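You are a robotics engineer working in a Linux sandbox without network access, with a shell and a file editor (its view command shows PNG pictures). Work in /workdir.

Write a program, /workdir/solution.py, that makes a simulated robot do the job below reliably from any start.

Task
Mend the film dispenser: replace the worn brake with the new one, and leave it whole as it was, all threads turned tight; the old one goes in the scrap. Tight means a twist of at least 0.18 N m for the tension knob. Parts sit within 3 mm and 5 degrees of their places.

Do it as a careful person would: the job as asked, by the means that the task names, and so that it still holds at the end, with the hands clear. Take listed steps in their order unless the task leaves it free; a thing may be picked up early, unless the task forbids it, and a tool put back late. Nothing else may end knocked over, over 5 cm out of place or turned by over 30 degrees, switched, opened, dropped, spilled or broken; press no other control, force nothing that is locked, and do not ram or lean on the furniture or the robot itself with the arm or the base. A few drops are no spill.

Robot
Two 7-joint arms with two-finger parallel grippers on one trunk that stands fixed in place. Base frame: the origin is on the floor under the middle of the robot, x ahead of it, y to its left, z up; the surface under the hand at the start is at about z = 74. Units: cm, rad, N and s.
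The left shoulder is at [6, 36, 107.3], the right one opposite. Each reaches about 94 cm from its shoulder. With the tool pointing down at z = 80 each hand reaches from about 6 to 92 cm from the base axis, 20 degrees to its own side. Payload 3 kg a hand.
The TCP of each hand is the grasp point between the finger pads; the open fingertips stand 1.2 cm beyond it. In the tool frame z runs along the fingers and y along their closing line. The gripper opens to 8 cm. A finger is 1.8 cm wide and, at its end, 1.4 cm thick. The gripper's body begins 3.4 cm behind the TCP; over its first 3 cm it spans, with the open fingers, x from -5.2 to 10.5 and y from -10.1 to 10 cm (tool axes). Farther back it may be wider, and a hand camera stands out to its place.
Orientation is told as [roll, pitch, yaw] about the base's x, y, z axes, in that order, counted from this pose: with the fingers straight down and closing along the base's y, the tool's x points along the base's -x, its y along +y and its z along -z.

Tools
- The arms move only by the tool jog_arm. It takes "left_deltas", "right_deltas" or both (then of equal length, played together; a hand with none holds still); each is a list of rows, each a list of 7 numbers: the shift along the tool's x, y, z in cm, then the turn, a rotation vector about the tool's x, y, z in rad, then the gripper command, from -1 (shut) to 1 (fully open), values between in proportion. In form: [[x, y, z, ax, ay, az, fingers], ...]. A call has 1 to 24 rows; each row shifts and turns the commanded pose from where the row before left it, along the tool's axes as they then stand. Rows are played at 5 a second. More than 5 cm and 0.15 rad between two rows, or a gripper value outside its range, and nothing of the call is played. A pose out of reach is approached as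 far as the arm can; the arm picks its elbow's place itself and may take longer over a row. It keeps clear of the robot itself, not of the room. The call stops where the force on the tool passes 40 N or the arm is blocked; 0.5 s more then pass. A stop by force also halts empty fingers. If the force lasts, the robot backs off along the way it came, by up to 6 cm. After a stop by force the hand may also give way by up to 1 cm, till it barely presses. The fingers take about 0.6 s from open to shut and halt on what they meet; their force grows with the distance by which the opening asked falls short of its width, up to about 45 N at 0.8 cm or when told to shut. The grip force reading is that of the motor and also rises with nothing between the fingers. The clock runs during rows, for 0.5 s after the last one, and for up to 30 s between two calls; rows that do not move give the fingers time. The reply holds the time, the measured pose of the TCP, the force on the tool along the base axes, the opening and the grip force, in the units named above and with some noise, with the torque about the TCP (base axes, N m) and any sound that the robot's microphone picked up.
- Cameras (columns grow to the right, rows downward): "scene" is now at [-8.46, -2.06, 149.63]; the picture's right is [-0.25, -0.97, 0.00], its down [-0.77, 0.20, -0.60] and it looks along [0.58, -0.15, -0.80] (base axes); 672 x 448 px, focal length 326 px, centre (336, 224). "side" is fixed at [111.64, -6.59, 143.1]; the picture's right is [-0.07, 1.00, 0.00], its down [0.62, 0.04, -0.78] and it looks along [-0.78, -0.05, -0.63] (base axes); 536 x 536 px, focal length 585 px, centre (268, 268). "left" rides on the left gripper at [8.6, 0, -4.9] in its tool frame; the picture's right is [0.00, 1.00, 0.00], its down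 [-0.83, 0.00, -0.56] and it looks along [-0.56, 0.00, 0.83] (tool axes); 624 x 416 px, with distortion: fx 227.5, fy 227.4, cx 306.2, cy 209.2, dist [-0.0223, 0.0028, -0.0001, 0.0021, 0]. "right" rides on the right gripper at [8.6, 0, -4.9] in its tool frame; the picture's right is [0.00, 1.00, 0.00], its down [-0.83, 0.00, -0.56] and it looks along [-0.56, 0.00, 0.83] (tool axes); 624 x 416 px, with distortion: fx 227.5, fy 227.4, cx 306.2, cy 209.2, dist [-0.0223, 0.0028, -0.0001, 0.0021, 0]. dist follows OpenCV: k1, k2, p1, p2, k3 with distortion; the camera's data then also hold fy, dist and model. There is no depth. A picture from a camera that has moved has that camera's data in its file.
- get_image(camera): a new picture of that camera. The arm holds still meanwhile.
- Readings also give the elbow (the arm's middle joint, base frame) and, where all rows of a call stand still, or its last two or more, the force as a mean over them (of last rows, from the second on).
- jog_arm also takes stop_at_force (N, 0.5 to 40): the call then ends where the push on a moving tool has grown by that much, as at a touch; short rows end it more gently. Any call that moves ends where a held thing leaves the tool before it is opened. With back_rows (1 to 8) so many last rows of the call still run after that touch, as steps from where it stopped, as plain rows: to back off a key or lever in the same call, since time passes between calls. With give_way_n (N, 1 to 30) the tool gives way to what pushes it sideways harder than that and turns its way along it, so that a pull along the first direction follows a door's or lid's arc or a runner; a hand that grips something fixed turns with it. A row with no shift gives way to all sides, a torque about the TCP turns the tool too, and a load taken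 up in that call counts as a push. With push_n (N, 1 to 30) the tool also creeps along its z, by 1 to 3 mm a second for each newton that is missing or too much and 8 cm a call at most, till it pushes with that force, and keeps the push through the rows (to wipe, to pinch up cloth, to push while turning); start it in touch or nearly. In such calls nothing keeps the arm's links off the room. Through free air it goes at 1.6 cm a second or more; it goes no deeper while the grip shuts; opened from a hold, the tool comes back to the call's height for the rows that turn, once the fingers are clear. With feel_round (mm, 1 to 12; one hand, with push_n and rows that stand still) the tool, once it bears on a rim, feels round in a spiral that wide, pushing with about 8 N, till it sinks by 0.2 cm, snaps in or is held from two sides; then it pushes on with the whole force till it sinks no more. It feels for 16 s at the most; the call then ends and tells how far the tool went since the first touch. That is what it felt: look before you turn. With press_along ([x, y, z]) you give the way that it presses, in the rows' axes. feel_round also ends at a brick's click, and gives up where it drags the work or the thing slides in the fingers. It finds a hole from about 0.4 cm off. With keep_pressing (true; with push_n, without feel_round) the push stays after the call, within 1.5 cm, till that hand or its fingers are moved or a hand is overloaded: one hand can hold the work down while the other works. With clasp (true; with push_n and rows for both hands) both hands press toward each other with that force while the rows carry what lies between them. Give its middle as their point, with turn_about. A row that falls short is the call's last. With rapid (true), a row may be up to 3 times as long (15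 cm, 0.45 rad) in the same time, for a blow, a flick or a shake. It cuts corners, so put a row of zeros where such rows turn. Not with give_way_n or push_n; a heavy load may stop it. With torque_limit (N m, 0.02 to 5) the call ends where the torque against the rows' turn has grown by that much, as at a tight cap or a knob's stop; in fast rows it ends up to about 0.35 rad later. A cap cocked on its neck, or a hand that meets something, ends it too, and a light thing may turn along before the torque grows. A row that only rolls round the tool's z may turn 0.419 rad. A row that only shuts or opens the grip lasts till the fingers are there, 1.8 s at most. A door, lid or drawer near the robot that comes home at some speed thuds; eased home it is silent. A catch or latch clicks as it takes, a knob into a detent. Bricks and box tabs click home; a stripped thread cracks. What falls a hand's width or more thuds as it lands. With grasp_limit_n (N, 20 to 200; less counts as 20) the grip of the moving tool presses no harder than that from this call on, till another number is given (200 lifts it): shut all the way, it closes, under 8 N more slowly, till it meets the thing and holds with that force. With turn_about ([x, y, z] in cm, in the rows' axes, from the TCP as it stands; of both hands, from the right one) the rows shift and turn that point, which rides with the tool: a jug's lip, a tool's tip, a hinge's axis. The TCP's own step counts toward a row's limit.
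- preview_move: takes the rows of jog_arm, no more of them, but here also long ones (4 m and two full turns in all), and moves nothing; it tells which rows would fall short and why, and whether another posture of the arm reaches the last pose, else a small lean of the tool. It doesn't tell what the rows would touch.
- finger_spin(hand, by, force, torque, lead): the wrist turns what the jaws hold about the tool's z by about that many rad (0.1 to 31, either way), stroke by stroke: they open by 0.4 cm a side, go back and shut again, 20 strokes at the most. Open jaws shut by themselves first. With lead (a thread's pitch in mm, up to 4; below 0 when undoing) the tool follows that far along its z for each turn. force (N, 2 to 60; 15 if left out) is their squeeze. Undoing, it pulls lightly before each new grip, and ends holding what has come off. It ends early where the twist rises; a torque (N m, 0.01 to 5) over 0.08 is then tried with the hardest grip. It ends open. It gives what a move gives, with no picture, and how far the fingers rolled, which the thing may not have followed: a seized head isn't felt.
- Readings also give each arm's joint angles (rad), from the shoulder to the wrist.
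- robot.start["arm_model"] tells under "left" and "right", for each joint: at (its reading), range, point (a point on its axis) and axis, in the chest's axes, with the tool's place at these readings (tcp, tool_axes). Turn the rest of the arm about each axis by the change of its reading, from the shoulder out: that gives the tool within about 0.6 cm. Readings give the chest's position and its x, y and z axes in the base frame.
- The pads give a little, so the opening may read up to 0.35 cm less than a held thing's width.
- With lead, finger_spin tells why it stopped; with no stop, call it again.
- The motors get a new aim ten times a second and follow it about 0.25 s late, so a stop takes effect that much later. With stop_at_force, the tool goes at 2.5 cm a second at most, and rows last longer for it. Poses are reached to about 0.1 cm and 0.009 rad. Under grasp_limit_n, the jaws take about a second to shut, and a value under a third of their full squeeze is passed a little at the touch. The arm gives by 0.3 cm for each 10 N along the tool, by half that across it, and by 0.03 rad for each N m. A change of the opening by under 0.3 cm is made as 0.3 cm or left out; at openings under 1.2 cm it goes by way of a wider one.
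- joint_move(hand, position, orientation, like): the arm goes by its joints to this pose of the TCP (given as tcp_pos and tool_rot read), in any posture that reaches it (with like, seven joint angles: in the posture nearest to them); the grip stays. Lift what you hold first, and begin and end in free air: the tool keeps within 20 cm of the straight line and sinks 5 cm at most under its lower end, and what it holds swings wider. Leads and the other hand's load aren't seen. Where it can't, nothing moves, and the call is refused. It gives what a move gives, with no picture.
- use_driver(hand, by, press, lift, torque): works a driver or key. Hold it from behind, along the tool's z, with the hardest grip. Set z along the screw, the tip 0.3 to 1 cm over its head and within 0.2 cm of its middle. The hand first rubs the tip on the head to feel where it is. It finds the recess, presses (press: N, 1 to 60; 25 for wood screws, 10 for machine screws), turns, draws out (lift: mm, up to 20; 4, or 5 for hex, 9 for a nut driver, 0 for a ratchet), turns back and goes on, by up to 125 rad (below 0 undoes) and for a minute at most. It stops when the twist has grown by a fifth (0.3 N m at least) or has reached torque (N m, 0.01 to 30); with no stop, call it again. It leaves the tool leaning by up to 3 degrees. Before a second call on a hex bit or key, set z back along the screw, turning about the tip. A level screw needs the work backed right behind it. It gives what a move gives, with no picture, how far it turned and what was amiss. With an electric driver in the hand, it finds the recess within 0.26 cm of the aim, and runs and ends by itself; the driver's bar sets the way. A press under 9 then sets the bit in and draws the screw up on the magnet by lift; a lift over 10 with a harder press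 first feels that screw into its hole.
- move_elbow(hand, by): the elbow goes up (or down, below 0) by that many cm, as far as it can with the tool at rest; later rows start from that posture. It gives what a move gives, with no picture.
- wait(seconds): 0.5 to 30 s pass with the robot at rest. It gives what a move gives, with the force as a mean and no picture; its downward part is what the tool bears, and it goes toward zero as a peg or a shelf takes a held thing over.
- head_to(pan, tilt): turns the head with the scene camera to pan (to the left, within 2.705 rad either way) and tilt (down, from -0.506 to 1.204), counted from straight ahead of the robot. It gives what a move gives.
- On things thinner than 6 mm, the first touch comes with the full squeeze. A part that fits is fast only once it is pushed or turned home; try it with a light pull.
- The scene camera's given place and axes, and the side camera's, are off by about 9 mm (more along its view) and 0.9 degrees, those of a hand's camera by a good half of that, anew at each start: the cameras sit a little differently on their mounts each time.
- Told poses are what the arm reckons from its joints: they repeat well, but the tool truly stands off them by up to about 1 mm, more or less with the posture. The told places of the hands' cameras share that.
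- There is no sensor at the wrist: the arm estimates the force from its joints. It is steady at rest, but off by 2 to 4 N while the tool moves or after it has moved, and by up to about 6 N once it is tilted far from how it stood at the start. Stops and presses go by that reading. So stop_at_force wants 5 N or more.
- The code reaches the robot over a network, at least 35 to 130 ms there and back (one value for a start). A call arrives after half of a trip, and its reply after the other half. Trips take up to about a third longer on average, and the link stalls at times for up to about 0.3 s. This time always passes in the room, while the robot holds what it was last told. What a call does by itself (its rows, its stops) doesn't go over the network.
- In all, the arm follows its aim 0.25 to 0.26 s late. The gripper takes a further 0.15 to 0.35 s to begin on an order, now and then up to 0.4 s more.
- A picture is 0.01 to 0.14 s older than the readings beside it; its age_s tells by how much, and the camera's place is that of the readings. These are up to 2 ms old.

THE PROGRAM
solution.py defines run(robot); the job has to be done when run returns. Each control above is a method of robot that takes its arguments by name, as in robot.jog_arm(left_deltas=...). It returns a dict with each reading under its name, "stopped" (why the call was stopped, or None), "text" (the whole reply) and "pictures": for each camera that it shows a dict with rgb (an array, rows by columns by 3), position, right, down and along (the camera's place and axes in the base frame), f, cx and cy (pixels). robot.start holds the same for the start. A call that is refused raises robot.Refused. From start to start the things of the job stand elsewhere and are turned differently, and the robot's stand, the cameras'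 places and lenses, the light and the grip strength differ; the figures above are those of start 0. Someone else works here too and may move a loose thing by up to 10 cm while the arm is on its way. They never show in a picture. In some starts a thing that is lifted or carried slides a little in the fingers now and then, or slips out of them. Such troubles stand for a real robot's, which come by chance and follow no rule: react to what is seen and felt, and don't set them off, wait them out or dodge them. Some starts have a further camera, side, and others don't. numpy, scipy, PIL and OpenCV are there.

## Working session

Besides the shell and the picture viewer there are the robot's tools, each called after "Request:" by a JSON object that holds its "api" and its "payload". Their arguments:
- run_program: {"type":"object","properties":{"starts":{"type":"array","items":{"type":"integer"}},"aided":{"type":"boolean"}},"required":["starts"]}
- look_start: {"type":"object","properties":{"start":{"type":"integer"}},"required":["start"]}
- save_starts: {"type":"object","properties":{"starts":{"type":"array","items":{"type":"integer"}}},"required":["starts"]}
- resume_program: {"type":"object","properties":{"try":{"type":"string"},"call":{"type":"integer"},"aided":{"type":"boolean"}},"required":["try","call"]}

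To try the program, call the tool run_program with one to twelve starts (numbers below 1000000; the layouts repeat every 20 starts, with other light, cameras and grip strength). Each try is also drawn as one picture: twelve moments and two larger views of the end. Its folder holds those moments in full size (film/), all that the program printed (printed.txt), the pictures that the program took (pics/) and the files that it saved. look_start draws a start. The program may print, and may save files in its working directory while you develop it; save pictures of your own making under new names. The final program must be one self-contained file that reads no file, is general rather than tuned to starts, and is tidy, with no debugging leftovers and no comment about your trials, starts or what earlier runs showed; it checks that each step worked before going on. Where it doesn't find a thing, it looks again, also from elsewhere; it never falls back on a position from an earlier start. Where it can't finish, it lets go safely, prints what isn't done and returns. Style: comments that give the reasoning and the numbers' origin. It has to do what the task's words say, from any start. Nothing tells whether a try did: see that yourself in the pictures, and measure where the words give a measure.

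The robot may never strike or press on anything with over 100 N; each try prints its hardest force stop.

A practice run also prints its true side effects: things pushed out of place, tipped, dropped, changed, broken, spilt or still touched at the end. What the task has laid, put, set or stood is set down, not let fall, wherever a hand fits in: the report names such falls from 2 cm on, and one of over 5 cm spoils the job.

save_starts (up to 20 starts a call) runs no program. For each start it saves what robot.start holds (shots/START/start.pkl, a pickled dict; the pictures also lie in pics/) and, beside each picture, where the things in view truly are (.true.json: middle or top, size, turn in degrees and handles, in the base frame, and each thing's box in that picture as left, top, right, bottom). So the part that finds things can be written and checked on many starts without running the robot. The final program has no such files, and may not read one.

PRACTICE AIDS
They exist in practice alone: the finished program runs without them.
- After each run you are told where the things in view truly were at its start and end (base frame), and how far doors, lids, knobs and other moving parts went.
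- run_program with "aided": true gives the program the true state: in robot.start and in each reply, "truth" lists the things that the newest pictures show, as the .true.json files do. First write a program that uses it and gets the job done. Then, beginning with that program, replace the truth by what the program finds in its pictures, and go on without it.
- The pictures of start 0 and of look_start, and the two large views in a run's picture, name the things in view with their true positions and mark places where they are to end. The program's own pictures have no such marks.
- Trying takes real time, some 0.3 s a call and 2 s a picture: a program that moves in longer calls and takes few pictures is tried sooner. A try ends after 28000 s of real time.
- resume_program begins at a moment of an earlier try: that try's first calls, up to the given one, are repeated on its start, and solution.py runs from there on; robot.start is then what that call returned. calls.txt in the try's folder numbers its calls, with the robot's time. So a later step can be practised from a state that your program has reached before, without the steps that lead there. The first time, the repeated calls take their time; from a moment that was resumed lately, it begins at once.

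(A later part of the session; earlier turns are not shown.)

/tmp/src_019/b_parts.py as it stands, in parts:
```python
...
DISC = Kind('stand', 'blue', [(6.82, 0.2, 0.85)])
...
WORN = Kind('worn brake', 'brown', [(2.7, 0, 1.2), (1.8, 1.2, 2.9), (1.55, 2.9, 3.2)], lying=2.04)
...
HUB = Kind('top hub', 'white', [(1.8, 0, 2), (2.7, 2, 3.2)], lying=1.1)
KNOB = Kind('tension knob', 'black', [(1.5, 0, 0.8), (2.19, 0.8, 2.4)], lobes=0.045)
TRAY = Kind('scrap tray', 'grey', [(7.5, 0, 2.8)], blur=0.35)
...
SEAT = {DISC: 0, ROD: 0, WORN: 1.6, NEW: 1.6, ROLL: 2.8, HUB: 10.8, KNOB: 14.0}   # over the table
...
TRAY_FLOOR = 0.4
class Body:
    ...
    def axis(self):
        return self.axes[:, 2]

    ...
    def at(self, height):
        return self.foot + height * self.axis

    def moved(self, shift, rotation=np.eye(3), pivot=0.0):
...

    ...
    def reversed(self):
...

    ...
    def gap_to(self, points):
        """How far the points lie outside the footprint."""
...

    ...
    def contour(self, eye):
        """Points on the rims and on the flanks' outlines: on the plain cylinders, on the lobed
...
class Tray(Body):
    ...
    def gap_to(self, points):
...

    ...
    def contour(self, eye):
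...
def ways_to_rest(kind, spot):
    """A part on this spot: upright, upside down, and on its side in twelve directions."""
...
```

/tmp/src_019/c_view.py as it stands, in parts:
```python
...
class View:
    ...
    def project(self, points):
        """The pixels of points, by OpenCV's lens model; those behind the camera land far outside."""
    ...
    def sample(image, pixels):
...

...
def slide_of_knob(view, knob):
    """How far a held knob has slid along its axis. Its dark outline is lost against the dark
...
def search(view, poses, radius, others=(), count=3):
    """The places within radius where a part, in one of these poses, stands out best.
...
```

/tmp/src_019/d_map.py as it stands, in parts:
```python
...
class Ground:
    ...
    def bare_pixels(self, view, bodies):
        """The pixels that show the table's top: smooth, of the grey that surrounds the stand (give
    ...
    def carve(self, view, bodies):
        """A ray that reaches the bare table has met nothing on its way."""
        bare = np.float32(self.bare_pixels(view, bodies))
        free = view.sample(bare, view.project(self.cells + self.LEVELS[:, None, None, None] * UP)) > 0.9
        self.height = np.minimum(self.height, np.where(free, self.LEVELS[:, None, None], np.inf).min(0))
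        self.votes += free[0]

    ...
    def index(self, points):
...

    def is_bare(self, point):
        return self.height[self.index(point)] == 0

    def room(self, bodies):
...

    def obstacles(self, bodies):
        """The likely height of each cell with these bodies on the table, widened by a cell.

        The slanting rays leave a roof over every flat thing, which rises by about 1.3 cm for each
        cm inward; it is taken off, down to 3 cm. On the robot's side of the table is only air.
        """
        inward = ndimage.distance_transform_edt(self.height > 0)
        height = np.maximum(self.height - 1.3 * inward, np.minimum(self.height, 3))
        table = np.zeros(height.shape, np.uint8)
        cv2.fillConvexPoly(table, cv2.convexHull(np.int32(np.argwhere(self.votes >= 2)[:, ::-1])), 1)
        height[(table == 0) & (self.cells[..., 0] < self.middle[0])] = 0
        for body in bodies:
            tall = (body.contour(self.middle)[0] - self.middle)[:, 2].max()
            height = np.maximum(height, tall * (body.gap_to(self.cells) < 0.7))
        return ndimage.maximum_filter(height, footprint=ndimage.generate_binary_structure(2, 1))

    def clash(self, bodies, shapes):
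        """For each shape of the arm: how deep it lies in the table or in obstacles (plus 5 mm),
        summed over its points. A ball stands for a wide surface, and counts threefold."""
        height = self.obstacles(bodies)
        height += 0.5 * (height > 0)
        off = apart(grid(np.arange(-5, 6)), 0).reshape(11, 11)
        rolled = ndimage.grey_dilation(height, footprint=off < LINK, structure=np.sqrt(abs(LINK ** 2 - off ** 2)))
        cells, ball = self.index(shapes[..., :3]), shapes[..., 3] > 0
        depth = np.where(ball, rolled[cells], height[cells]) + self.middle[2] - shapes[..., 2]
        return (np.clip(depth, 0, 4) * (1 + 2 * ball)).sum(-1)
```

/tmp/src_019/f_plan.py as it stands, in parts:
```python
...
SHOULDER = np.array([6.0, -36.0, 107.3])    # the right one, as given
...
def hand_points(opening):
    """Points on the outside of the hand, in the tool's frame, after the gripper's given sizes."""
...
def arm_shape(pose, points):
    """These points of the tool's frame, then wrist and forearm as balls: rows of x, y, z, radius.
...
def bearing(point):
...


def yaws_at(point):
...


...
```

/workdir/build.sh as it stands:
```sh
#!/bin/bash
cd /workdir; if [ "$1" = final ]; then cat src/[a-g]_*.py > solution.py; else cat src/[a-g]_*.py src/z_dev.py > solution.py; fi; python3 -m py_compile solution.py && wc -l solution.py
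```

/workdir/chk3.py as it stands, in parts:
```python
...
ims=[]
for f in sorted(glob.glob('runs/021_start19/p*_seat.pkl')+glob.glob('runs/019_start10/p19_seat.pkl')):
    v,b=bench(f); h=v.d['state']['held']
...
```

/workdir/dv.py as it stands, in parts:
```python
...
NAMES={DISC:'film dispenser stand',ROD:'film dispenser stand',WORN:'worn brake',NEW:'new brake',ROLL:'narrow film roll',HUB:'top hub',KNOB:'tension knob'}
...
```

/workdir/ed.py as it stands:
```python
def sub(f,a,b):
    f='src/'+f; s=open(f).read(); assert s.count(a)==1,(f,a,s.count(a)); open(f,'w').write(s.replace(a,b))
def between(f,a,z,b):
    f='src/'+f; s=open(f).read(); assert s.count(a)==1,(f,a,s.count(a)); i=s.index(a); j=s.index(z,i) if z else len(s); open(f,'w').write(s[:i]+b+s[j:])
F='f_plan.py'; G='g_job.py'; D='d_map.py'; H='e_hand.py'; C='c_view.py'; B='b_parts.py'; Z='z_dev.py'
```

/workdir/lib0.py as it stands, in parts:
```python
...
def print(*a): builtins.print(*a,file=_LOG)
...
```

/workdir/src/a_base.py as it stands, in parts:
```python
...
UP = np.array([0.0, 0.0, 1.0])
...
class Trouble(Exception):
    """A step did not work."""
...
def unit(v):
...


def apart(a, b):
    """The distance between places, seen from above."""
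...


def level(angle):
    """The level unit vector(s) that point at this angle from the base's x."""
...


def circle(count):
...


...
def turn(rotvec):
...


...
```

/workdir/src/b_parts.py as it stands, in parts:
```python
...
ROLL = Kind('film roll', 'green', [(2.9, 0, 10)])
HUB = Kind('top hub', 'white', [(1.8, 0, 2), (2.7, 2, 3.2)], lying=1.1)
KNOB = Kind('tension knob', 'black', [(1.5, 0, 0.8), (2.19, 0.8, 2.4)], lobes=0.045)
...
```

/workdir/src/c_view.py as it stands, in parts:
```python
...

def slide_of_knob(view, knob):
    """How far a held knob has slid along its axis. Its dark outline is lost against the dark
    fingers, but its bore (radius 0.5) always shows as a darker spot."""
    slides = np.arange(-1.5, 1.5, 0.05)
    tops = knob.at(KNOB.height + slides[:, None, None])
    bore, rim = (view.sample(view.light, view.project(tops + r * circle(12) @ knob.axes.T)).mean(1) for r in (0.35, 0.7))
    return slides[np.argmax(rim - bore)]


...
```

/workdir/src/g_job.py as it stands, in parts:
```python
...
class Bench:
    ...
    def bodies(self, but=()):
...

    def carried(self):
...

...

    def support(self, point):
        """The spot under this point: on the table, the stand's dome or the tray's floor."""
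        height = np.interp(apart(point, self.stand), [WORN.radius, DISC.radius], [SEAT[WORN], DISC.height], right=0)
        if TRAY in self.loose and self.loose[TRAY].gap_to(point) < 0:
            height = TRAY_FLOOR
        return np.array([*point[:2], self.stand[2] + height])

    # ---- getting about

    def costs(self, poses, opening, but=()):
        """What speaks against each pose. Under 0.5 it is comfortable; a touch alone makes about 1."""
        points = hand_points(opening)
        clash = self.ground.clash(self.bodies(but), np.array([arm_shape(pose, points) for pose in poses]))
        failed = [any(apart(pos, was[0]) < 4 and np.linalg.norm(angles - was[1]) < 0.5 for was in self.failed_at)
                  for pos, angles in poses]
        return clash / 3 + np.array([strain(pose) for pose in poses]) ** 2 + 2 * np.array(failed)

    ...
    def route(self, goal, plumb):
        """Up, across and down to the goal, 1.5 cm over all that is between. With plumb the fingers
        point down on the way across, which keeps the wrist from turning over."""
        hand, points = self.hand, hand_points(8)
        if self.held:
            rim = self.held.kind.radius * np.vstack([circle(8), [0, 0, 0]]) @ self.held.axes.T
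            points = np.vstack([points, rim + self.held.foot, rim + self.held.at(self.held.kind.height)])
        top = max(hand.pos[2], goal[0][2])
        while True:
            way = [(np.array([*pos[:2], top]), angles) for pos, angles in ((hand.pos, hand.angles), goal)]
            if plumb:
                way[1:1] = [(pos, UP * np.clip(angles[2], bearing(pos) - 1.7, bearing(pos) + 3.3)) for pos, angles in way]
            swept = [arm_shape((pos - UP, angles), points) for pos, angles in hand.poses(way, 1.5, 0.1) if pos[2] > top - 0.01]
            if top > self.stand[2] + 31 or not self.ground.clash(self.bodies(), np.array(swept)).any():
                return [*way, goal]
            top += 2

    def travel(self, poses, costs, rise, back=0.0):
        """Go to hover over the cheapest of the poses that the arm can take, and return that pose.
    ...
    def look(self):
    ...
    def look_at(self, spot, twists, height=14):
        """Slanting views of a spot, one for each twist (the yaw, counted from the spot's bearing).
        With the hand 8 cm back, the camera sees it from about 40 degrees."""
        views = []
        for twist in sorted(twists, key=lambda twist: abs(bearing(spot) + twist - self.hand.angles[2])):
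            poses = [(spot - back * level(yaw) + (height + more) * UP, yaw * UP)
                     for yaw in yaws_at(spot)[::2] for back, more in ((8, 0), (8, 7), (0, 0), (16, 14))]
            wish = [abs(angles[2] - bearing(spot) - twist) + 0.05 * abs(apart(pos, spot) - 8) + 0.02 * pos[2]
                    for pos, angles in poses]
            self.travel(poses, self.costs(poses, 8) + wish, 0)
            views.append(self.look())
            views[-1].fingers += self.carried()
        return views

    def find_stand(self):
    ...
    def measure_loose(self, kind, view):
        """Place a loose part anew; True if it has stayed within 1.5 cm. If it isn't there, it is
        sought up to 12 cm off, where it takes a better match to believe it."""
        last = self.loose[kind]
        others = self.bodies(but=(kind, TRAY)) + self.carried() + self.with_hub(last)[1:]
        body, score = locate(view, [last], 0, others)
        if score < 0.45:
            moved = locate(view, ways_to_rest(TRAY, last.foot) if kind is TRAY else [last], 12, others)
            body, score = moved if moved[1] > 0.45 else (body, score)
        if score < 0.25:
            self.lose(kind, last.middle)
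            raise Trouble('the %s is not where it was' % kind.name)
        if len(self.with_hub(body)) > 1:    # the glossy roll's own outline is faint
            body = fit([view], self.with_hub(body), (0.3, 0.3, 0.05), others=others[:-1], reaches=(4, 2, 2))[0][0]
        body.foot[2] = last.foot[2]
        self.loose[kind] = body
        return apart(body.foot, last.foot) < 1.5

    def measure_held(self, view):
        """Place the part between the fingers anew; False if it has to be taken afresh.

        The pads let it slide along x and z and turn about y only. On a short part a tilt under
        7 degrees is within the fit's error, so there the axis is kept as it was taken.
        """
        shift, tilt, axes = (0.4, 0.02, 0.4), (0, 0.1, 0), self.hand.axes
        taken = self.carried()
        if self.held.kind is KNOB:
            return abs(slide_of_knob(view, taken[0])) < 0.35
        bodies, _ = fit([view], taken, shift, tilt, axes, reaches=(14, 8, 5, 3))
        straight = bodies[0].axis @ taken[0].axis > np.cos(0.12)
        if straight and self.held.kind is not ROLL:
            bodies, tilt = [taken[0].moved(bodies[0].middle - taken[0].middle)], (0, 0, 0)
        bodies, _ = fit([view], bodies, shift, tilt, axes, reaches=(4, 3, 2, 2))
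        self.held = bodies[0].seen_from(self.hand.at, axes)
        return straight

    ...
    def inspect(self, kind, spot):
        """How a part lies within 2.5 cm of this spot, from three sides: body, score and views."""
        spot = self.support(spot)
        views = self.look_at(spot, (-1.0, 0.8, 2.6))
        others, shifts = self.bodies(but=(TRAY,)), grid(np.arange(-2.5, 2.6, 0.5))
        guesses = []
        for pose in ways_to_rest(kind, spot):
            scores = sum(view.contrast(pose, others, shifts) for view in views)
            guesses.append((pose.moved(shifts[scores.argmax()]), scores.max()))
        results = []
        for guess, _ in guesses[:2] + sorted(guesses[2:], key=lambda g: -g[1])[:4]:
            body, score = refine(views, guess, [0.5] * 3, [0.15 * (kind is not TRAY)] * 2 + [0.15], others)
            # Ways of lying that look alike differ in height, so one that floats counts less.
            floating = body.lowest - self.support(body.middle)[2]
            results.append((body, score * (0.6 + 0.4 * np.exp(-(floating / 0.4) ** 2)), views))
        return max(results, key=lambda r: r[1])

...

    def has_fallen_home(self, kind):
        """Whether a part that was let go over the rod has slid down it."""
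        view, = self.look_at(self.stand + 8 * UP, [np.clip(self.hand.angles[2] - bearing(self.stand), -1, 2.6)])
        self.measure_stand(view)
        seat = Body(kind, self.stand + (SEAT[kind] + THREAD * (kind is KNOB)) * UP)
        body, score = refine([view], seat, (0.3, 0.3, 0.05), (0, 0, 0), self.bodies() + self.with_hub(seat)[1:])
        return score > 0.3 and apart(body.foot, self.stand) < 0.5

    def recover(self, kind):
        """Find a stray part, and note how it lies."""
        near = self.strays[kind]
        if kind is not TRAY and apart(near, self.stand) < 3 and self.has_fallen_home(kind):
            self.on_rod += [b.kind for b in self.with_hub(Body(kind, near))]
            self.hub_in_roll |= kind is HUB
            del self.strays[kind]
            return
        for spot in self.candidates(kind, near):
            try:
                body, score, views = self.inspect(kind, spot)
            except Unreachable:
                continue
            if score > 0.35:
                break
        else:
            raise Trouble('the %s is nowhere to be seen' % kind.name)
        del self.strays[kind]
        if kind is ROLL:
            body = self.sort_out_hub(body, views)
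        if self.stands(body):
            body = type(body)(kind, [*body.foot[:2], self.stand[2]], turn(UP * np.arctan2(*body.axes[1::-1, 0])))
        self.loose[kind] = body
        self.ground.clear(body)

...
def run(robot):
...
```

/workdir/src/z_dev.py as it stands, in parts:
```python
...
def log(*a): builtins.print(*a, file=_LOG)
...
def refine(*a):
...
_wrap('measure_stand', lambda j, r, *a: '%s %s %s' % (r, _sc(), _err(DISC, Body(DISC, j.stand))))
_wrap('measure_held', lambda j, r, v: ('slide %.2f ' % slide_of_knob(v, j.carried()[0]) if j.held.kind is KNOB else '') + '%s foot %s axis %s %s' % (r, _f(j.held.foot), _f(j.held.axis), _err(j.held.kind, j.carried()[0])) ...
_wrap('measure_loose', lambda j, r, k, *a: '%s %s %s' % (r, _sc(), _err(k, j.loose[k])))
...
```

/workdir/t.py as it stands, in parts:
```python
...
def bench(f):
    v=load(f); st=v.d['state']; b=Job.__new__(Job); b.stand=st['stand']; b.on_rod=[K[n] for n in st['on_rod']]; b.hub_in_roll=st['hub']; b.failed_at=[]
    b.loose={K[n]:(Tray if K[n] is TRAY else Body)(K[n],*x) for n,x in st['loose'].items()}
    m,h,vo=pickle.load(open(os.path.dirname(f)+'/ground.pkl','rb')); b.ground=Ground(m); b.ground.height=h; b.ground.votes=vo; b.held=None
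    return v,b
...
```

View /tmp/a.png

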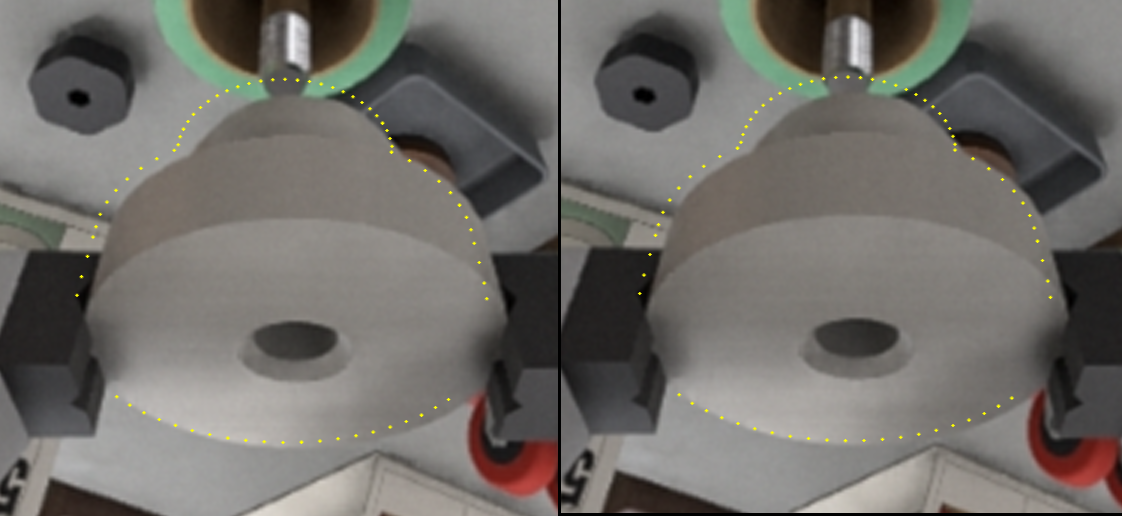

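```bash
cd /workdir; cat > e4.py <<'E'
from ed import *
sub(B,"[(1.8, 0, 2), (2.7, 2, 3.2)]","[(1.55, 0, 0.3), (1.8, 0.3, 2), (2.7, 2, 3.2)]")
between(C,"def slide_of_knob","    bore, rim",'''def slide_of(view, part):
    """How far a held part has slid along its axis, by the dark spot of its bore (radius 0.5)."""
    slides = np.arange(-1.5, 1.5, 0.05)
    tops = part.at(part.kind.height + slides[:, None, None])
''')
sub(C,"r * circle(12) @ knob.axes.T","r * circle(12) @ part.axes.T")
sub(G,'''        if self.held.kind is KNOB:
            return abs(slide_of_knob(view, taken[0])) < 0.35
''','''        if self.held.kind in (KNOB, HUB):   # their outlines are lost in the gripper's shadow
            return abs(slide_of(view, taken[0])) < 0.35
''')
sub(Z,"slide_of_knob(v, j.carried()[0]) if j.held.kind is KNOB","slide_of(v, j.carried()[0]) if j.held.kind in (KNOB, HUB)")
between(D,'''        """A ray that reaches the bare''','''        self.height = np.minimum''','''        """A ray that reaches the bare table has met nothing on its way. Rays flatter than 20
        degrees don't count, for a wall or a page can look like the table."""
        points = self.cells + self.LEVELS[:, None, None, None] * UP
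        bare = np.float32(self.bare_pixels(view, bodies))
        free = (view.sample(bare, view.project(points)) > 0.9) & (unit(view.eye - points)[..., 2] > 0.34)
''')
sub(D,'''    def is_bare(self, point):
        return self.height[self.index(point)] == 0
''','''    def height_at(self, point):
        return self.height[self.index(point)]
''')
sub(D,"def obstacles(self, bodies):","def obstacles(self, bodies, wary):")
sub(D,'''        cm inward; it is taken off, down to 3 cm. On the robot's side of the table is only air.
        """
        inward = ndimage.distance_transform_edt(self.height > 0)
''','''        cm inward; unless wary, it is taken off, down to 3 cm. On the robot's side of the table is
        only air.
        """
        inward = 0 if wary else ndimage.distance_transform_edt(self.height > 0)
''')
sub(D,"def clash(self, bodies, shapes):","def clash(self, bodies, shapes, wary):")
sub(D,"height = self.obstacles(bodies)","height = self.obstacles(bodies, wary)")
between(G,"    def support(self, point):","    # ---- getting about",'''    def support(self, points):
        """The spots under these points: on the table, the stand's dome or the tray's floor."""
        height = np.interp(apart(points, self.stand), [WORN.radius, DISC.radius], [SEAT[WORN], DISC.height], right=0)
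        if TRAY in self.loose:
            height = np.where(self.loose[TRAY].gap_to(points) < 0, TRAY_FLOOR, height)
        return points * [1, 1, 0] + np.multiply.outer(self.stand[2] + height, UP)

    def hovering(self, body):
        """How far the body is above what it would rest on."""
        points = np.vstack([body.contour(body.middle)[0], body.foot])
        return (points - self.support(points))[:, 2].min()

    def is_another(self, body):
        """Whether another known part stands there: the two brakes look much alike."""
        return any(apart(body.middle, other.middle) < 2.5 for kind, other in self.loose.items()
                   if kind not in (body.kind, TRAY) and body.kind is not TRAY)

''')
sub(G,'''    def costs(self, poses, opening, but=()):''','''    def clash(self, poses, points, but=()):
        """How deep the arm lies in things. A search leads far afield, so it takes no chances."""
        shapes = np.array([arm_shape(pose, points) for pose in poses])
        return self.ground.clash(self.bodies(but), shapes, wary=bool(self.strays))

    def costs(self, poses, opening, but=()):''')
sub(G,'''        points = hand_points(opening)
        clash = self.ground.clash(self.bodies(but), np.array([arm_shape(pose, points) for pose in poses]))
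''','''        clash = self.clash(poses, hand_points(opening), but)
''')
sub(G,'''            swept = [arm_shape((pos - UP, angles), points) for pos, angles in hand.poses(way, 1.5, 0.1) if pos[2] > top - 0.01]
            if top > self.stand[2] + 31 or not self.ground.clash(self.bodies(), np.array(swept)).any():
''','''            swept = [(pos - UP, angles) for pos, angles in hand.poses(way, 1.5, 0.1) if pos[2] > top - 0.01]
            if top > self.stand[2] + 31 or not self.clash(swept, points).any():
''')
between(G,'''        views = []
        for twist in sorted(twists''','''            views.append(self.look())
            views[-1]''','''        poses = [(spot - back * level(yaw) + (height + more) * UP, yaw * UP)
                 for yaw in yaws_at(spot)[::2] for back, more in ((8, 0), (8, 7), (0, 0), (16, 18))]
        poses = [pose for pose, clash in zip(poses, self.clash(poses, hand_points(8))) if not clash]
        views = []
        for twist in sorted(twists, key=lambda twist: abs(bearing(spot) + twist - self.hand.angles[2])):
            wish = [abs(angles[2] - bearing(spot) - twist) + 0.05 * abs(apart(pos, spot) - 8) + 0.02 * pos[2]
                    for pos, angles in poses]
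            self.travel(poses, self.costs(poses, 8) + wish, 0)
''')
sub(G,'''            body, score = moved if moved[1] > 0.45 else (body, score)
        if score < 0.25:
''','''            if moved[1] > 0.45 and not self.is_another(moved[0]):
                body, score = moved
        if score < 0.15:
''')
between(G,'''        results = []
        for guess, _ in guesses[:2]''','''    def has_fallen_home''','''
        def rated(guess):
            """Ways of lying that look alike differ in height, so one that hovers counts less."""
            body, score = refine(views, guess, [0.5] * 3, [0.15 * (kind is not TRAY)] * 2 + [0.15], others)
            return body, score * (0.6 + 0.4 * np.exp(-(self.hovering(body) / 0.4) ** 2)), views

        likely = guesses[:2] + sorted(guesses[2:], key=lambda g: -g[1])[:4]
        best = max((rated(guess) for guess, _ in likely), key=lambda r: r[1])
        if kind is TRAY:
            return best
        over = best[0].reversed()
        return max(best, rated(over.moved(-self.hovering(over) * UP)), key=lambda r: r[1])

    def candidates(self, kind, near):
        """Spots where the part may be: that place itself, then what shows of its colour from high
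        above it and from four more places, and all that twice over. What lies where the table
        was bare comes first; what seems to lie within something tall is a mark on that."""
        ahead = level(bearing(near))
        for centre in 2 * [near, *(near + 22 * turn(UP * angle) @ ahead for angle in (-1.6, 1.6, 3.1, 0))]:
            if centre is near:
                yield near
            reach = apart(centre, SHOULDER)
            centre = centre + level(bearing(centre)) * (np.clip(reach, 42, 70) - reach)
            found = [(body.middle, score + 0.4 * (self.ground.height_at(body.middle) == 0))
                     for view in self.look_at(centre, (-0.8, 2.4), 28)
                     for body, score in search(view, ways_to_rest(kind, centre), 36, self.bodies(but=(TRAY,)), 6)
                     if self.ground.height_at(body.middle) < 12 and not self.is_another(body)]
            tried = []
            for spot, _ in sorted(found, key=lambda f: -f[1]):
                if len(tried) < 3 and apart(spot, SHOULDER) < 88 and all(apart(spot, t) > 3 for t in tried):
                    tried.append(spot)
                    yield spot

''')
sub(G,'''            if score > 0.35:
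                break
        else:
            raise Trouble('the %s is nowhere to be seen' % kind.name)
''','''            # Where something stood all along, it takes a better match to believe it.
            if score > (0.5 if self.ground.height_at(body.middle) else 0.3) and not self.is_another(body):
                break
        else:
            raise LookupError('the %s is nowhere to be seen' % kind.name)
''')
E
python3 e4.py; sed -i 's/b.failed_at=\[\]/b.failed_at=[]; b.strays={}/' t.py
cat > summ.py <<'E'
import sys,glob,re
W=int(sys.argv[2]) if len(sys.argv)>2 else 130
for d in sorted(glob.glob(f'runs/{sys.argv[1]}_start*'),key=lambda x:int(x.split('start')[1])):
    L=open(d+'/log.txt').read().split('\n'); print('==',d[5:],[x[:40] for x in open(d+'/printed.txt').read().strip().split('\n')[-2:]])
    step='';rel=None;tw=[];low=0;seats=0;n=0
    for l in L:
        if l.startswith('>'): step=l; rel=None if 'take' in l else rel
        if '= nudge' in l: tw.append(l.split()[-1])
        if re.search(r'pic \d+ seat',l): seats+=1
        m=re.search(r'rel (\S+) (\S+) (\S+) t(\d+)',l)
        show=l.startswith(('!!','Traceback')) and 'Dropped' not in l or (l.startswith('=') and ('False' in l or l.split()[1] in('inspect','has_fallen_home','sort_out_hub'))) or 'heard' in l or 'stopped' in l and 'STOP-F' not in l and 'twist at' not in l or 'leant' in l
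        i=re.match(r'= inspect at (.*?) score (\S+) \[(\S+ \S+).*ERR \D*(.*)',l)
        if i:
            if float(i[2])<.22: low+=1; continue
            l='insp(%d low) %s s %s [%s] err %s'%(low,*i.groups()); low=0
        c=re.search(r'travel cost (\S+)',l)
        if c and float(c[1])>.8 and 'recover' not in step and 'check' not in step: show=True
        if m:
            r=[float(x) for x in m.groups()[:3]]
            if rel and max(abs(a-b) for a,b in zip(r,rel))>.35 and float(re.search(r' w (\S+) (\d+)',l)[2])>5: show=True; l='SLIDE %s > %s '%(rel,r)+l.split()[0]
            rel=r
        l=re.sub(r'stopped in row \d+ \(right hand\): ','',l); l=re.sub(r'; the comm.*| \(the read.*','',l)
        if show:
            n+=1
            if n<26: print('  ',' '.join(step[2:].split()),':',' '.join(re.sub(r'\| .*? w ','w ',l.strip()).split())[:W])
    print('   seats',seats,'low',low,'lines',n,'twists',*tw)
E
./build.sh; cat > chk4.py <<'E'
from t import *
# replay the inspections of a run offline
def replay(run,kind,maxn=99):
    fs=sorted(glob.glob(f'runs/{run}/p*_inspect.pkl'),key=lambda f:int(os.path.basename(f)[1:].split('_')[0]))
    spots=[np.array(list(map(float,l.split()[3:6]))) for l in open(f'runs/{run}/log.txt') if l.startswith('= inspect')]
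    for k,spot in enumerate(spots[:maxn]):
        vs=[bench(f)[0] for f in fs[3*k:3*k+3]]; b=bench(fs[3*k])[1]; b.look_at=lambda *a: vs
        t=vs[-1].truth[NAMES[kind]]
        if apart(spot,np.array(t['centre']))>4: continue
        body,s,_=b.inspect(kind,spot); print(k,'%.2f'%s,body.middle-t['centre'],'tilt %.0f/%d hover %.2f'%(np.degrees(np.arccos(body.axis[2])),t['tilt'],b.hovering(body)))
replay('021_start15',KNOB); replay('016_start7',KNOB); replay('021_start19',HUB)
E
python3 chk4.py
```

```text
1658 solution.py
1 0.35 [ 0.16 -0.02 -0.07] tilt 162/167 hover -0.25
5 0.42 [ 0.17 -0.07 -0.02] tilt 166/167 hover -0.06
7 0.39 [ 0.16 -0.07  0.1 ] tilt 171/167 hover -0.00
11 0.39 [ 0.2  -0.08  0.05] tilt 171/167 hover -0.04
13 0.42 [ 0.11 -0.02  0.02] tilt 167/167 hover -0.00
17 0.41 [ 0.16 -0.02  0.09] tilt 168/167 hover 0.05
20 0.41 [ 0.18 -0.04  0.03] tilt 166/167 hover -0.01
23 0.41 [ 0.17 -0.02  0.03] tilt 170/167 hover -0.02
24 0.42 [ 0.17 -0.05  0.04] tilt 166/167 hover -0.01
25 0.39 [ 0.2  -0.08  0.06] tilt 170/167 hover -0.00
26 0.79 [0.24 0.03 0.09] tilt 88/90 hover 0.03
27 0.92 [0.17 0.02 0.11] tilt 1/0 hover 0.02
1 0.64 [ 0.06 -0.19  0.  ] tilt 169/171 hover 0.16
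4 0.62 [ 0.05 -0.19 -0.  ] tilt 168/171 hover 0.25
5 0.65 [ 0.04 -0.21 -0.01] tilt 169/171 hover 0.14
6 0.84 [ 0.03 -0.12  0.  ] tilt 88/90 hover -0.04
7 0.93 [ 0.07 -0.15  0.01] tilt 1/0 hover -0.05
8 0.94 [ 0.01 -0.12  0.03] tilt 2/0 hover -0.05
9 0.93 [ 0.04 -0.1   0.  ] tilt 1/0 hover -0.05
10 0.93 [ 0.01 -0.13  0.02] tilt 2/0 hover -0.07
0 0.81 [-0.02  0.1   0.09] tilt 0/0 hover 0.03
1 0.76 [-0.06  0.03  0.06] tilt 0/0 hover -0.01
2 0.78 [-0.01  0.03  0.07] tilt 1/0 hover -0.00
```

```bash
cd /workdir; python3 - <<'E'
from ed import *
between(Z,"_INJECT = {","def run(robot):\n    import os","""_INJECT = {101: ('film roll', 'seat', 3), 102: ('film roll', 'seat', 7), 103: ('film roll', 'park', 8), 104: ('new brake', 'seat', 10), 105: ('tension knob', 'seat', 8), 106: ('worn brake', 'scrap', 9)}
""")
E
./build.sh
```

```text
1658 solution.py
```

Request:
{"api": "run_program", "payload": {"starts": [101,102,103,104,105,106], "aided": true}}

```text
start 101: the program ran to its end; ended at 431 s after 252 calls; force stops 0; side effects: none; picture: runs/022_start101/film.png
truly, at the start (base frame, cm): film dispenser stand middle [40.8, -3.5, 81.7], turned -93.0 degrees; new brake middle [54.4, -3.2, 75.6], turned -11.0 degrees; narrow film roll middle [40.8, -3.5, 81.8], turned -93.0 degrees; top hub middle [40.8, -3.5, 86.4], turned -93.0 degrees; tension knob middle [40.8, -3.5, 89.2], turned -93.0 degrees; worn brake middle [40.8, -3.5, 77.2], turned -93.0 degrees; scrap top [48.0, 12.8, 74.4], turned 90.0 degrees; caster wheel middle [53.4, 27.5, 81.7], turned to 0.0 degrees (shut 0.0, open 360.0); caster wheel middle [45.4, 27.5, 81.7], turned to -0.0 degrees (shut 0.0, open 360.0); brake caster middle [53.2, 27.5, 78.4], turned 0.0 degrees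; caster wheel middle [53.4, 34.5, 81.7], turned to 0.0 degrees (shut 0.0, open 360.0); caster wheel middle [45.4, 34.5, 81.7], turned to -0.0 degrees (shut 0.0, open 360.0); plain caster middle [44.2, 27.5, 78.4], turned 0.0 degrees; scrap tray middle [48.0, 12.8, 75.4], turned -90.0 degrees; brake caster middle [53.2, 34.5, 78.4], turned 0.0 degrees; caster block middle [48.0, 31.0, 75.7], turned -90.0 degrees
truly, at the end (base frame, cm): film dispenser stand middle [40.5, -3.7, 81.7], turned -95.0 degrees; new brake middle [40.5, -3.7, 77.2], turned 154.0 degrees; narrow film roll middle [40.4, -3.6, 81.8], turned -116.0 degrees; top hub middle [40.5, -3.6, 86.4], turned -116.0 degrees; tension knob middle [40.5, -3.7, 89.2], turned -46.0 degrees; worn brake middle [47.9, 12.7, 76.0], turned 26.0 degrees; scrap top [48.0, 12.8, 74.4], turned 90.0 degrees; scrap tray middle [48.0, 12.8, 75.4], turned -90.0 degrees; caster wheel middle [45.4, 27.5, 81.7], turned to -0.0 degrees (shut 0.0, open 360.0); caster wheel middle [53.4, 27.5, 81.7], turned to 0.0 degrees (shut 0.0, open 360.0); plain caster middle [44.2, 27.5, 78.4], turned 0.0 degrees; brake caster middle [53.2, 27.5, 78.4], turned 0.0 degrees; caster wheel middle [45.4, 34.5, 81.7], turned to -0.0 degrees (shut 0.0, open 360.0); caster wheel middle [53.4, 34.5, 81.7], turned to 0.0 degrees (shut 0.0, open 360.0); caster block middle [48.0, 31.0, 75.7], turned -90.0 degrees; plain caster middle [44.2, 34.5, 78.4], turned 0.0 degrees
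truly, parts that move: caster wheel turns from 0 (shut) to 360 (open) degrees: 0 at the start, 0 to 0 on the way, 0 at the end; caster wheel turns from 0 (shut) to 360 (open) degrees: -0 at the start, -0 to -0 on the way, -0 at the end; caster wheel turns from 0 (shut) to 360 (open) degrees: 0 at the start, 0 to 0 on the way, 0 at the end; caster wheel turns from 0 (shut) to 360 (open) degrees: -0 at the start, -0 to -0 on the way, -0 at the end; caster wheel turns from 0 (shut) to 360 (open) degrees: -0 at the start, -0 to -0 on the way, -0 at the end; red parts box inner wall turns from 90 (shut) to 0 (open) degrees: -0 at the start, -0 to -0 on the way, -0 at the end; red parts box wall top turns from 90 (shut) to 0 (open) degrees: -0 at the start, -0 to -0 on the way, -0 at the end; red parts box right front ear turns from 90 (shut) to 0 (open) degrees: -0 at the start, -0 to -0 on the way, -0 at the end
Setback: the part slipped out of the fingers
The dispenser is mended.
end 431.2 cpu 19

start 102: the program ran to its end; ended at 546 s after 346 calls; force stops 0; side effects: none; picture: runs/022_start102/film.png
truly, at the start (base frame, cm): film dispenser stand middle [46.9, -4.3, 81.7], turned -90.0 degrees; new brake middle [34.1, -8.8, 75.6], turned 133.0 degrees; narrow film roll middle [46.9, -4.3, 81.8], turned -90.0 degrees; top hub middle [46.9, -4.3, 86.4], turned -90.0 degrees; tension knob middle [46.9, -4.3, 89.2], turned -90.0 degrees; worn brake middle [46.9, -4.3, 77.2], turned -90.0 degrees; scrap top [48.0, 12.8, 74.4], turned 90.0 degrees; caster wheel middle [53.4, 27.5, 81.7], turned to 0.0 degrees (shut 0.0, open 360.0); caster wheel middle [53.4, 34.5, 81.7], turned to 0.0 degrees (shut 0.0, open 360.0); dispenser leaflet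 middle [74.2, 5.5, 87.3], turned -89.0 degrees; brake caster middle [53.2, 27.5, 78.4], turned 0.0 degrees; caster wheel middle [45.4, 27.5, 81.7], turned to -0.0 degrees (shut 0.0, open 360.0); brake caster middle [53.2, 34.5, 78.4], turned 0.0 degrees; hook pack middle [54.5, -31.5, 75.0], turned -92.0 degrees; caster wheel middle [45.4, 34.5, 81.7], turned to -0.0 degrees (shut 0.0, open 360.0); pin pack middle [51.5, -39.2, 75.0], turned -84.0 degrees
truly, at the end (base frame, cm): film dispenser stand middle [46.8, -4.6, 81.7], turned -98.0 degrees; new brake middle [46.8, -4.6, 77.2], turned 128.0 degrees; narrow film roll middle [46.8, -4.7, 81.8], turned 163.0 degrees; top hub middle [46.8, -4.6, 86.4], turned -14.0 degrees; tension knob middle [46.8, -4.6, 89.2], turned -73.0 degrees; worn brake middle [48.3, 12.8, 76.0], turned -63.0 degrees; scrap top [48.0, 12.8, 74.4], turned 90.0 degrees; scrap tray middle [48.0, 12.8, 75.4], turned -90.0 degrees; caster wheel middle [45.4, 27.5, 81.7], turned to -0.0 degrees (shut 0.0, open 360.0); caster wheel middle [53.4, 27.5, 81.7], turned to 0.0 degrees (shut 0.0, open 360.0); plain caster middle [44.2, 27.5, 78.4], turned 0.0 degrees; brake caster middle [53.2, 27.5, 78.4], turned 0.0 degrees; caster wheel middle [45.4, 34.5, 81.7], turned to -0.0 degrees (shut 0.0, open 360.0); dispenser leaflet middle [74.2, 5.5, 87.3], turned -89.0 degrees; caster wheel middle [53.4, 34.5, 81.7], turned to 0.0 degrees (shut 0.0, open 360.0); caster block middle [48.0, 31.0, 75.7], turned -90.0 degrees
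truly, parts that move: caster wheel turns from 0 (shut) to 360 (open) degrees: 0 at the start, 0 to 0 on the way, 0 at the end; caster wheel turns from 0 (shut) to 360 (open) degrees: 0 at the start, 0 to 0 on the way, 0 at the end; caster wheel turns from 0 (shut) to 360 (open) degrees: -0 at the start, -0 to -0 on the way, -0 at the end; caster wheel turns from 0 (shut) to 360 (open) degrees: -0 at the start, -0 to -0 on the way, -0 at the end; red parts box left front ear turns from 90 (shut) to 0 (open) degrees: -0 at the start, -0 to -0 on the way, -0 at the end; red parts box inner wall turns from 90 (shut) to 0 (open) degrees: -0 at the start, -0 to -0 on the way, -0 at the end; red parts box wall top turns from 90 (shut) to 0 (open) degrees: -0 at the start, -0 to -0 on the way, -0 at the end; red parts box front wall turns from 90 (shut) to 0 (open) degrees: -0 at the start, -0 to -0 on the way, -0 at the end
Setback: the part slipped out of the fingers
The dispenser is mended.
end 545.8 cpu 36

start 103: the program ran to its end; ended at 644 s after 377 calls; force stops 0; side effects: none; picture: runs/022_start103/film.png
truly, at the start (base frame, cm): film dispenser stand middle [38.2, -17.1, 81.7], turned -104.0 degrees; new brake middle [51.9, -9.1, 75.6], turned -16.0 degrees; narrow film roll middle [38.2, -17.1, 81.8], turned -104.0 degrees; top hub middle [38.2, -17.1, 86.4], turned -104.0 degrees; tension knob middle [38.2, -17.1, 89.2], turned -104.0 degrees; worn brake middle [38.2, -17.1, 77.2], turned -104.0 degrees; scrap top [48.0, 7.8, 74.4], turned 90.0 degrees; caster wheel middle [45.4, 22.5, 81.7], turned to -0.0 degrees (shut 0.0, open 360.0); screw tin middle [44.5, -36.5, 75.0], turned -100.0 degrees; scrap tray middle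 [48.0, 7.8, 75.4], turned -90.0 degrees; caster wheel middle [53.4, 22.5, 81.7], turned to 0.0 degrees (shut 0.0, open 360.0); doorstop middle [34.0, -36.5, 75.1], turned 175.0 degrees; plain caster middle [44.3, 22.5, 78.4], turned 0.0 degrees; hook pack middle [54.5, -36.5, 75.0], turned -92.0 degrees; remote middle [36.5, -44.2, 74.9], turned -87.0 degrees; pin pack middle [51.5, -44.2, 75.0], turned -84.0 degrees
truly, at the end (base frame, cm): film dispenser stand middle [37.9, -17.4, 81.7], turned -104.0 degrees; new brake middle [37.9, -17.4, 77.2], turned -34.0 degrees; narrow film roll middle [38.0, -17.5, 81.8], turned 1.0 degrees; top hub middle [38.0, -17.4, 86.4], turned -133.0 degrees; tension knob middle [37.9, -17.4, 89.2], turned -56.0 degrees; worn brake middle [48.0, 7.4, 76.0], turned 65.0 degrees; scrap top [48.0, 7.8, 74.4], turned 90.0 degrees; scrap tray middle [48.0, 7.8, 75.4], turned -90.0 degrees; caster wheel middle [45.4, 22.5, 81.7], turned to -0.0 degrees (shut 0.0, open 360.0); caster wheel middle [53.4, 22.5, 81.7], turned to 0.0 degrees (shut 0.0, open 360.0); plain caster middle [44.3, 22.5, 78.4], turned 0.0 degrees; brake caster middle [53.2, 22.5, 78.4], turned 0.0 degrees; caster wheel middle [45.4, 29.5, 81.7], turned to -0.0 degrees (shut 0.0, open 360.0); caster wheel middle [53.4, 29.5, 81.7], turned to 0.0 degrees (shut 0.0, open 360.0); caster block middle [48.0, 26.0, 75.7], turned -90.0 degrees; plain caster middle [44.3, 29.5, 78.4], turned 0.0 degrees
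truly, parts that move: caster wheel turns from 0 (shut) to 360 (open) degrees: -0 at the start, -0 to -0 on the way, -0 at the end; caster wheel turns from 0 (shut) to 360 (open) degrees: 0 at the start, 0 to 0 on the way, 0 at the end; red parts box inner wall turns from 90 (shut) to 0 (open) degrees: -0 at the start, -0 to -0 on the way, -0 at the end; red parts box wall top turns from 90 (shut) to 0 (open) degrees: -0 at the start, -0 to -0 on the way, -0 at the end; red parts box front wall turns from 90 (shut) to 0 (open) degrees: -0 at the start, -0 to -0 on the way, -0 at the end; red parts box right front ear turns from 90 (shut) to 0 (open) degrees: -0 at the start, -0 to -0 on the way, -0 at the end; caster wheel turns from 0 (shut) to 360 (open) degrees: -0 at the start, -0 to -0 on the way, -0 at the end; caster wheel turns from 0 (shut) to 360 (open) degrees: -0 at the start, -0 to -0 on the way, -0 at the end
Setback: the part slipped out of the fingers
The dispenser is mended.
end 643.9 cpu 42

start 104: the program ran to its end; ended at 497 s after 285 calls; force stops 0; side effects: none; picture: runs/022_start104/film.png
truly, at the start (base frame, cm): film dispenser stand middle [57.4, -6.8, 81.7], turned -100.0 degrees; new brake middle [56.7, -20.2, 75.6], turned 128.0 degrees; narrow film roll middle [57.4, -6.8, 81.8], turned -100.0 degrees; top hub middle [57.4, -6.8, 86.4], turned -100.0 degrees; tension knob middle [57.4, -6.8, 89.2], turned -100.0 degrees; worn brake middle [57.4, -6.8, 77.2], turned -100.0 degrees; scrap top [58.0, 7.8, 74.4], turned 90.0 degrees; screw tin middle [54.5, -36.5, 75.0], turned -100.0 degrees; doorstop middle [44.0, -36.5, 75.1], turned 175.0 degrees; caster wheel middle [55.4, 22.5, 81.7], turned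 to -0.0 degrees (shut 0.0, open 360.0); remote middle [46.5, -44.2, 74.9], turned -87.0 degrees; caster wheel middle [63.4, 22.5, 81.7], turned to 0.0 degrees (shut 0.0, open 360.0); caster wheel middle [55.4, 29.5, 81.7], turned to -0.0 degrees (shut 0.0, open 360.0); hook pack middle [64.5, -36.5, 75.0], turned -92.0 degrees; caster wheel middle [63.4, 29.5, 81.7], turned to 0.0 degrees (shut 0.0, open 360.0); pin pack middle [61.5, -44.2, 75.0], turned -84.0 degrees
truly, at the end (base frame, cm): film dispenser stand middle [57.1, -7.1, 81.7], turned -99.0 degrees; new brake middle [57.1, -7.1, 77.2], turned 111.0 degrees; narrow film roll middle [57.0, -7.1, 81.8], turned -98.0 degrees; top hub middle [57.1, -7.1, 86.4], turned -98.0 degrees; tension knob middle [57.1, -7.1, 89.2], turned -15.0 degrees; worn brake middle [58.0, 8.0, 76.0], turned -54.0 degrees; scrap top [58.0, 7.8, 74.4], turned 90.0 degrees; scrap tray middle [58.0, 7.8, 75.4], turned -90.0 degrees; caster wheel middle [55.4, 22.5, 81.7], turned to -0.0 degrees (shut 0.0, open 360.0); caster wheel middle [63.4, 22.5, 81.7], turned to 0.0 degrees (shut 0.0, open 360.0); plain caster middle [54.2, 22.5, 78.4], turned 0.0 degrees; brake caster middle [63.2, 22.5, 78.4], turned 0.0 degrees; caster wheel middle [55.4, 29.5, 81.7], turned to -0.0 degrees (shut 0.0, open 360.0); caster wheel middle [63.4, 29.5, 81.7], turned to 0.0 degrees (shut 0.0, open 360.0); caster block middle [58.0, 26.0, 75.7], turned -90.0 degrees; plain caster middle [54.2, 29.5, 78.4], turned 0.0 degrees
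truly, parts that move: caster wheel turns from 0 (shut) to 360 (open) degrees: -0 at the start, -0 to -0 on the way, -0 at the end; caster wheel turns from 0 (shut) to 360 (open) degrees: 0 at the start, 0 to 0 on the way, 0 at the end; caster wheel turns from 0 (shut) to 360 (open) degrees: -0 at the start, -0 to -0 on the way, -0 at the end; caster wheel turns from 0 (shut) to 360 (open) degrees: 0 at the start, 0 to 0 on the way, 0 at the end; red parts box inner wall turns from 90 (shut) to 0 (open) degrees: -0 at the start, -0 to -0 on the way, -0 at the end; red parts box wall top turns from 90 (shut) to 0 (open) degrees: -0 at the start, -0 to -0 on the way, -0 at the end; red parts box front wall turns from 90 (shut) to 0 (open) degrees: -0 at the start, -0 to -0 on the way, -0 at the end; red parts box right front ear turns from 90 (shut) to 0 (open) degrees: -0 at the start, -0 to -0 on the way, -0 at the end
Setback: the part slipped out of the fingers
Setback: the part slipped out of the fingers
Setback: the hand met something on its way to the new brake
The dispenser is mended.
end 496.8 cpu 23

start 105: the program ran to its end; ended at 552 s after 321 calls; force stops 2, the hardest at 40 N; side effects: none; picture: runs/022_start105/film.png
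truly, at the start (base frame, cm): film dispenser stand middle [34.9, 0.5, 81.7], turned -90.0 degrees; new brake middle [47.7, -12.7, 75.6], turned -134.0 degrees; narrow film roll middle [34.9, 0.5, 81.8], turned -90.0 degrees; top hub middle [34.9, 0.5, 86.4], turned -90.0 degrees; tension knob middle [34.9, 0.5, 89.2], turned -90.0 degrees; worn brake middle [34.9, 0.5, 77.2], turned -90.0 degrees; scrap top [52.0, 9.3, 74.4], turned -22.0 degrees; dispenser leaflet middle [75.4, 6.6, 87.3], turned -78.0 degrees; caster wheel middle [53.4, 37.5, 81.7], turned to 0.0 degrees (shut 0.0, open 360.0); screw tin middle [44.5, -21.5, 75.0], turned -100.0 degrees; hook pack middle [54.5, -21.5, 75.0], turned -92.0 degrees; pin pack middle [51.5, -29.2, 75.0], turned -84.0 degrees; caster wheel middle [45.4, 37.5, 81.7], turned to -0.0 degrees (shut 0.0, open 360.0); brake caster middle [53.2, 37.5, 78.4], turned 0.0 degrees; remote middle [36.5, -29.2, 74.9], turned -87.0 degrees; caster wheel middle [53.4, 44.5, 81.7], turned to 0.0 degrees (shut 0.0, open 360.0)
truly, at the end (base frame, cm): film dispenser stand middle [35.1, 0.9, 81.7], turned -95.0 degrees; new brake middle [35.2, 0.9, 77.2], turned -136.0 degrees; narrow film roll middle [35.2, 0.9, 81.8], turned -118.0 degrees; top hub middle [35.1, 0.9, 86.4], turned -119.0 degrees; tension knob middle [35.1, 0.9, 89.2], turned -82.0 degrees; worn brake middle [52.1, 9.0, 76.0], turned -114.0 degrees; scrap top [52.0, 9.3, 74.4], turned -22.0 degrees; scrap tray middle [52.0, 9.3, 75.4], turned 158.0 degrees; dispenser leaflet middle [75.4, 6.6, 87.3], turned -78.0 degrees; screw tin middle [44.5, -21.5, 75.0], turned -100.0 degrees; hook pack middle [54.5, -21.5, 75.0], turned -92.0 degrees; doorstop middle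 [34.0, -21.5, 75.1], turned 175.0 degrees; caster wheel middle [45.4, 37.5, 81.7], turned to -0.0 degrees (shut 0.0, open 360.0); caster wheel middle [53.4, 37.5, 81.7], turned to 0.0 degrees (shut 0.0, open 360.0); caster wheel middle [45.4, 44.5, 81.7], turned to -0.0 degrees (shut 0.0, open 360.0); plain caster middle [44.2, 37.5, 78.4], turned 0.0 degrees
truly, parts that move: caster wheel turns from 0 (shut) to 360 (open) degrees: 0 at the start, 0 to 0 on the way, 0 at the end; caster wheel turns from 0 (shut) to 360 (open) degrees: -0 at the start, -0 to -0 on the way, -0 at the end; caster wheel turns from 0 (shut) to 360 (open) degrees: 0 at the start, 0 to 0 on the way, 0 at the end; caster wheel turns from 0 (shut) to 360 (open) degrees: -0 at the start, -0 to -0 on the way, -0 at the end; red parts box inner wall turns from 90 (shut) to 0 (open) degrees: -0 at the start, -0 to -0 on the way, -0 at the end; caster wheel turns from 0 (shut) to 360 (open) degrees: -0 at the start, -0 to -0 on the way, -0 at the end; red parts box wall top turns from 90 (shut) to 0 (open) degrees: -0 at the start, -0 to -0 on the way, -0 at the end; red parts box right front ear turns from 90 (shut) to 0 (open) degrees: -0 at the start, -0 to -0 on the way, -0 at the end
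Setback: the arm did not reach its pose (stopped in row 1 (right hand): the force on the tool passed its limit at 40 N (the readings are from after the stop); the commanded pose is now the measured one)
Setback: the part slipped out of the fingers
The dispenser is mended.
end 552.1 cpu 23

start 106: the program ran to its end; ended at 1060 s after 1144 calls; force stops 0; side effects: wrapper worn on the floor; wrapper worn was dropped, not set down; picture: runs/022_start106/film.png
truly, at the start (base frame, cm): film dispenser stand middle [46.9, -1.5, 81.7], turned -93.0 degrees; new brake middle [40.0, -16.0, 75.6], turned 94.0 degrees; narrow film roll middle [46.9, -1.5, 81.8], turned -93.0 degrees; top hub middle [46.9, -1.5, 86.4], turned -93.0 degrees; tension knob middle [46.9, -1.5, 89.2], turned -93.0 degrees; worn brake middle [46.9, -1.5, 77.2], turned -93.0 degrees; scrap top [48.0, 17.8, 74.4], turned 90.0 degrees; caster wheel middle [53.4, 32.5, 81.7], turned to 0.0 degrees (shut 0.0, open 360.0); caster wheel middle [45.4, 32.5, 81.7], turned to -0.0 degrees (shut 0.0, open 360.0); caster wheel middle [53.4, 39.5, 81.7], turned to 0.0 degrees (shut 0.0, open 360.0); brake caster middle [53.2, 32.5, 78.4], turned 0.0 degrees; caster wheel middle [45.4, 39.5, 81.7], turned to -0.0 degrees (shut 0.0, open 360.0); plain caster middle [44.3, 32.5, 78.4], turned 0.0 degrees; dispenser leaflet middle [72.4, 8.3, 87.3], turned -102.0 degrees; scrap tray middle [48.0, 17.8, 75.4], turned -90.0 degrees; brake caster middle [53.2, 39.5, 78.4], turned 0.0 degrees
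truly, at the end (base frame, cm): film dispenser stand middle [46.9, -1.6, 81.7], turned -94.0 degrees; new brake middle [40.0, -16.0, 75.6], turned 94.0 degrees; narrow film roll middle [65.8, -20.6, 79.0], turned -97.0 degrees; top hub middle [65.8, -20.6, 83.6], turned -97.0 degrees; tension knob middle [54.1, -14.2, 75.2], turned 158.0 degrees; worn brake middle [81.4, -27.6, 2.1], turned 113.0 degrees; scrap top [48.1, 17.8, 74.4], turned 90.0 degrees; caster wheel middle [45.4, 32.5, 81.7], turned to -0.0 degrees (shut 0.0, open 360.0); caster wheel middle [45.4, 39.5, 81.7], turned to -0.0 degrees (shut 0.0, open 360.0); plain caster middle [44.3, 32.5, 78.4], turned 0.0 degrees; caster wheel middle [53.4, 32.5, 81.7], turned to 0.0 degrees (shut 0.0, open 360.0); plain caster middle [44.3, 39.5, 78.4], turned 0.0 degrees; caster wheel middle [53.4, 39.5, 81.7], turned to 0.0 degrees (shut 0.0, open 360.0); end bumper middle [33.5, 36.5, 75.3], turned -90.0 degrees; brake caster middle [53.2, 32.5, 78.4], turned 0.0 degrees; caster block middle [48.0, 36.0, 75.7], turned -90.0 degrees
truly, parts that move: caster wheel turns from 0 (shut) to 360 (open) degrees: 0 at the start, 0 to 0 on the way, 0 at the end; caster wheel turns from 0 (shut) to 360 (open) degrees: -0 at the start, -0 to -0 on the way, -0 at the end; caster wheel turns from 0 (shut) to 360 (open) degrees: 0 at the start, 0 to 0 on the way, 0 at the end; caster wheel turns from 0 (shut) to 360 (open) degrees: -0 at the start, -0 to -0 on the way, -0 at the end; caster wheel turns from 0 (shut) to 360 (open) degrees: -0 at the start, -0 to -0 on the way, -0 at the end; red parts box inner wall turns from 90 (shut) to 0 (open) degrees: -0 at the start, -0 to -0 on the way, -0 at the end; red parts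 box wall top turns from 90 (shut) to 0 (open) degrees: -0 at the start, -0 to -0 on the way, -0 at the end; red parts box left front ear turns from 90 (shut) to 0 (open) degrees: -0 at the start, -0 to -0 on the way, -0 at the end
Setback: the part slipped out of the fingers
Setback: the arm finds no way to a place
Setback: the arm finds no way to a place
Giving up: the worn brake is nowhere to be seen
Not done: the worn brake is not in the scrap; the new brake is not on the rod; the film roll is not on the rod; the top hub is not on the rod; the tension knob is not on the rod; the knob has not been tightened.
end 1059.5 cpu 137
```

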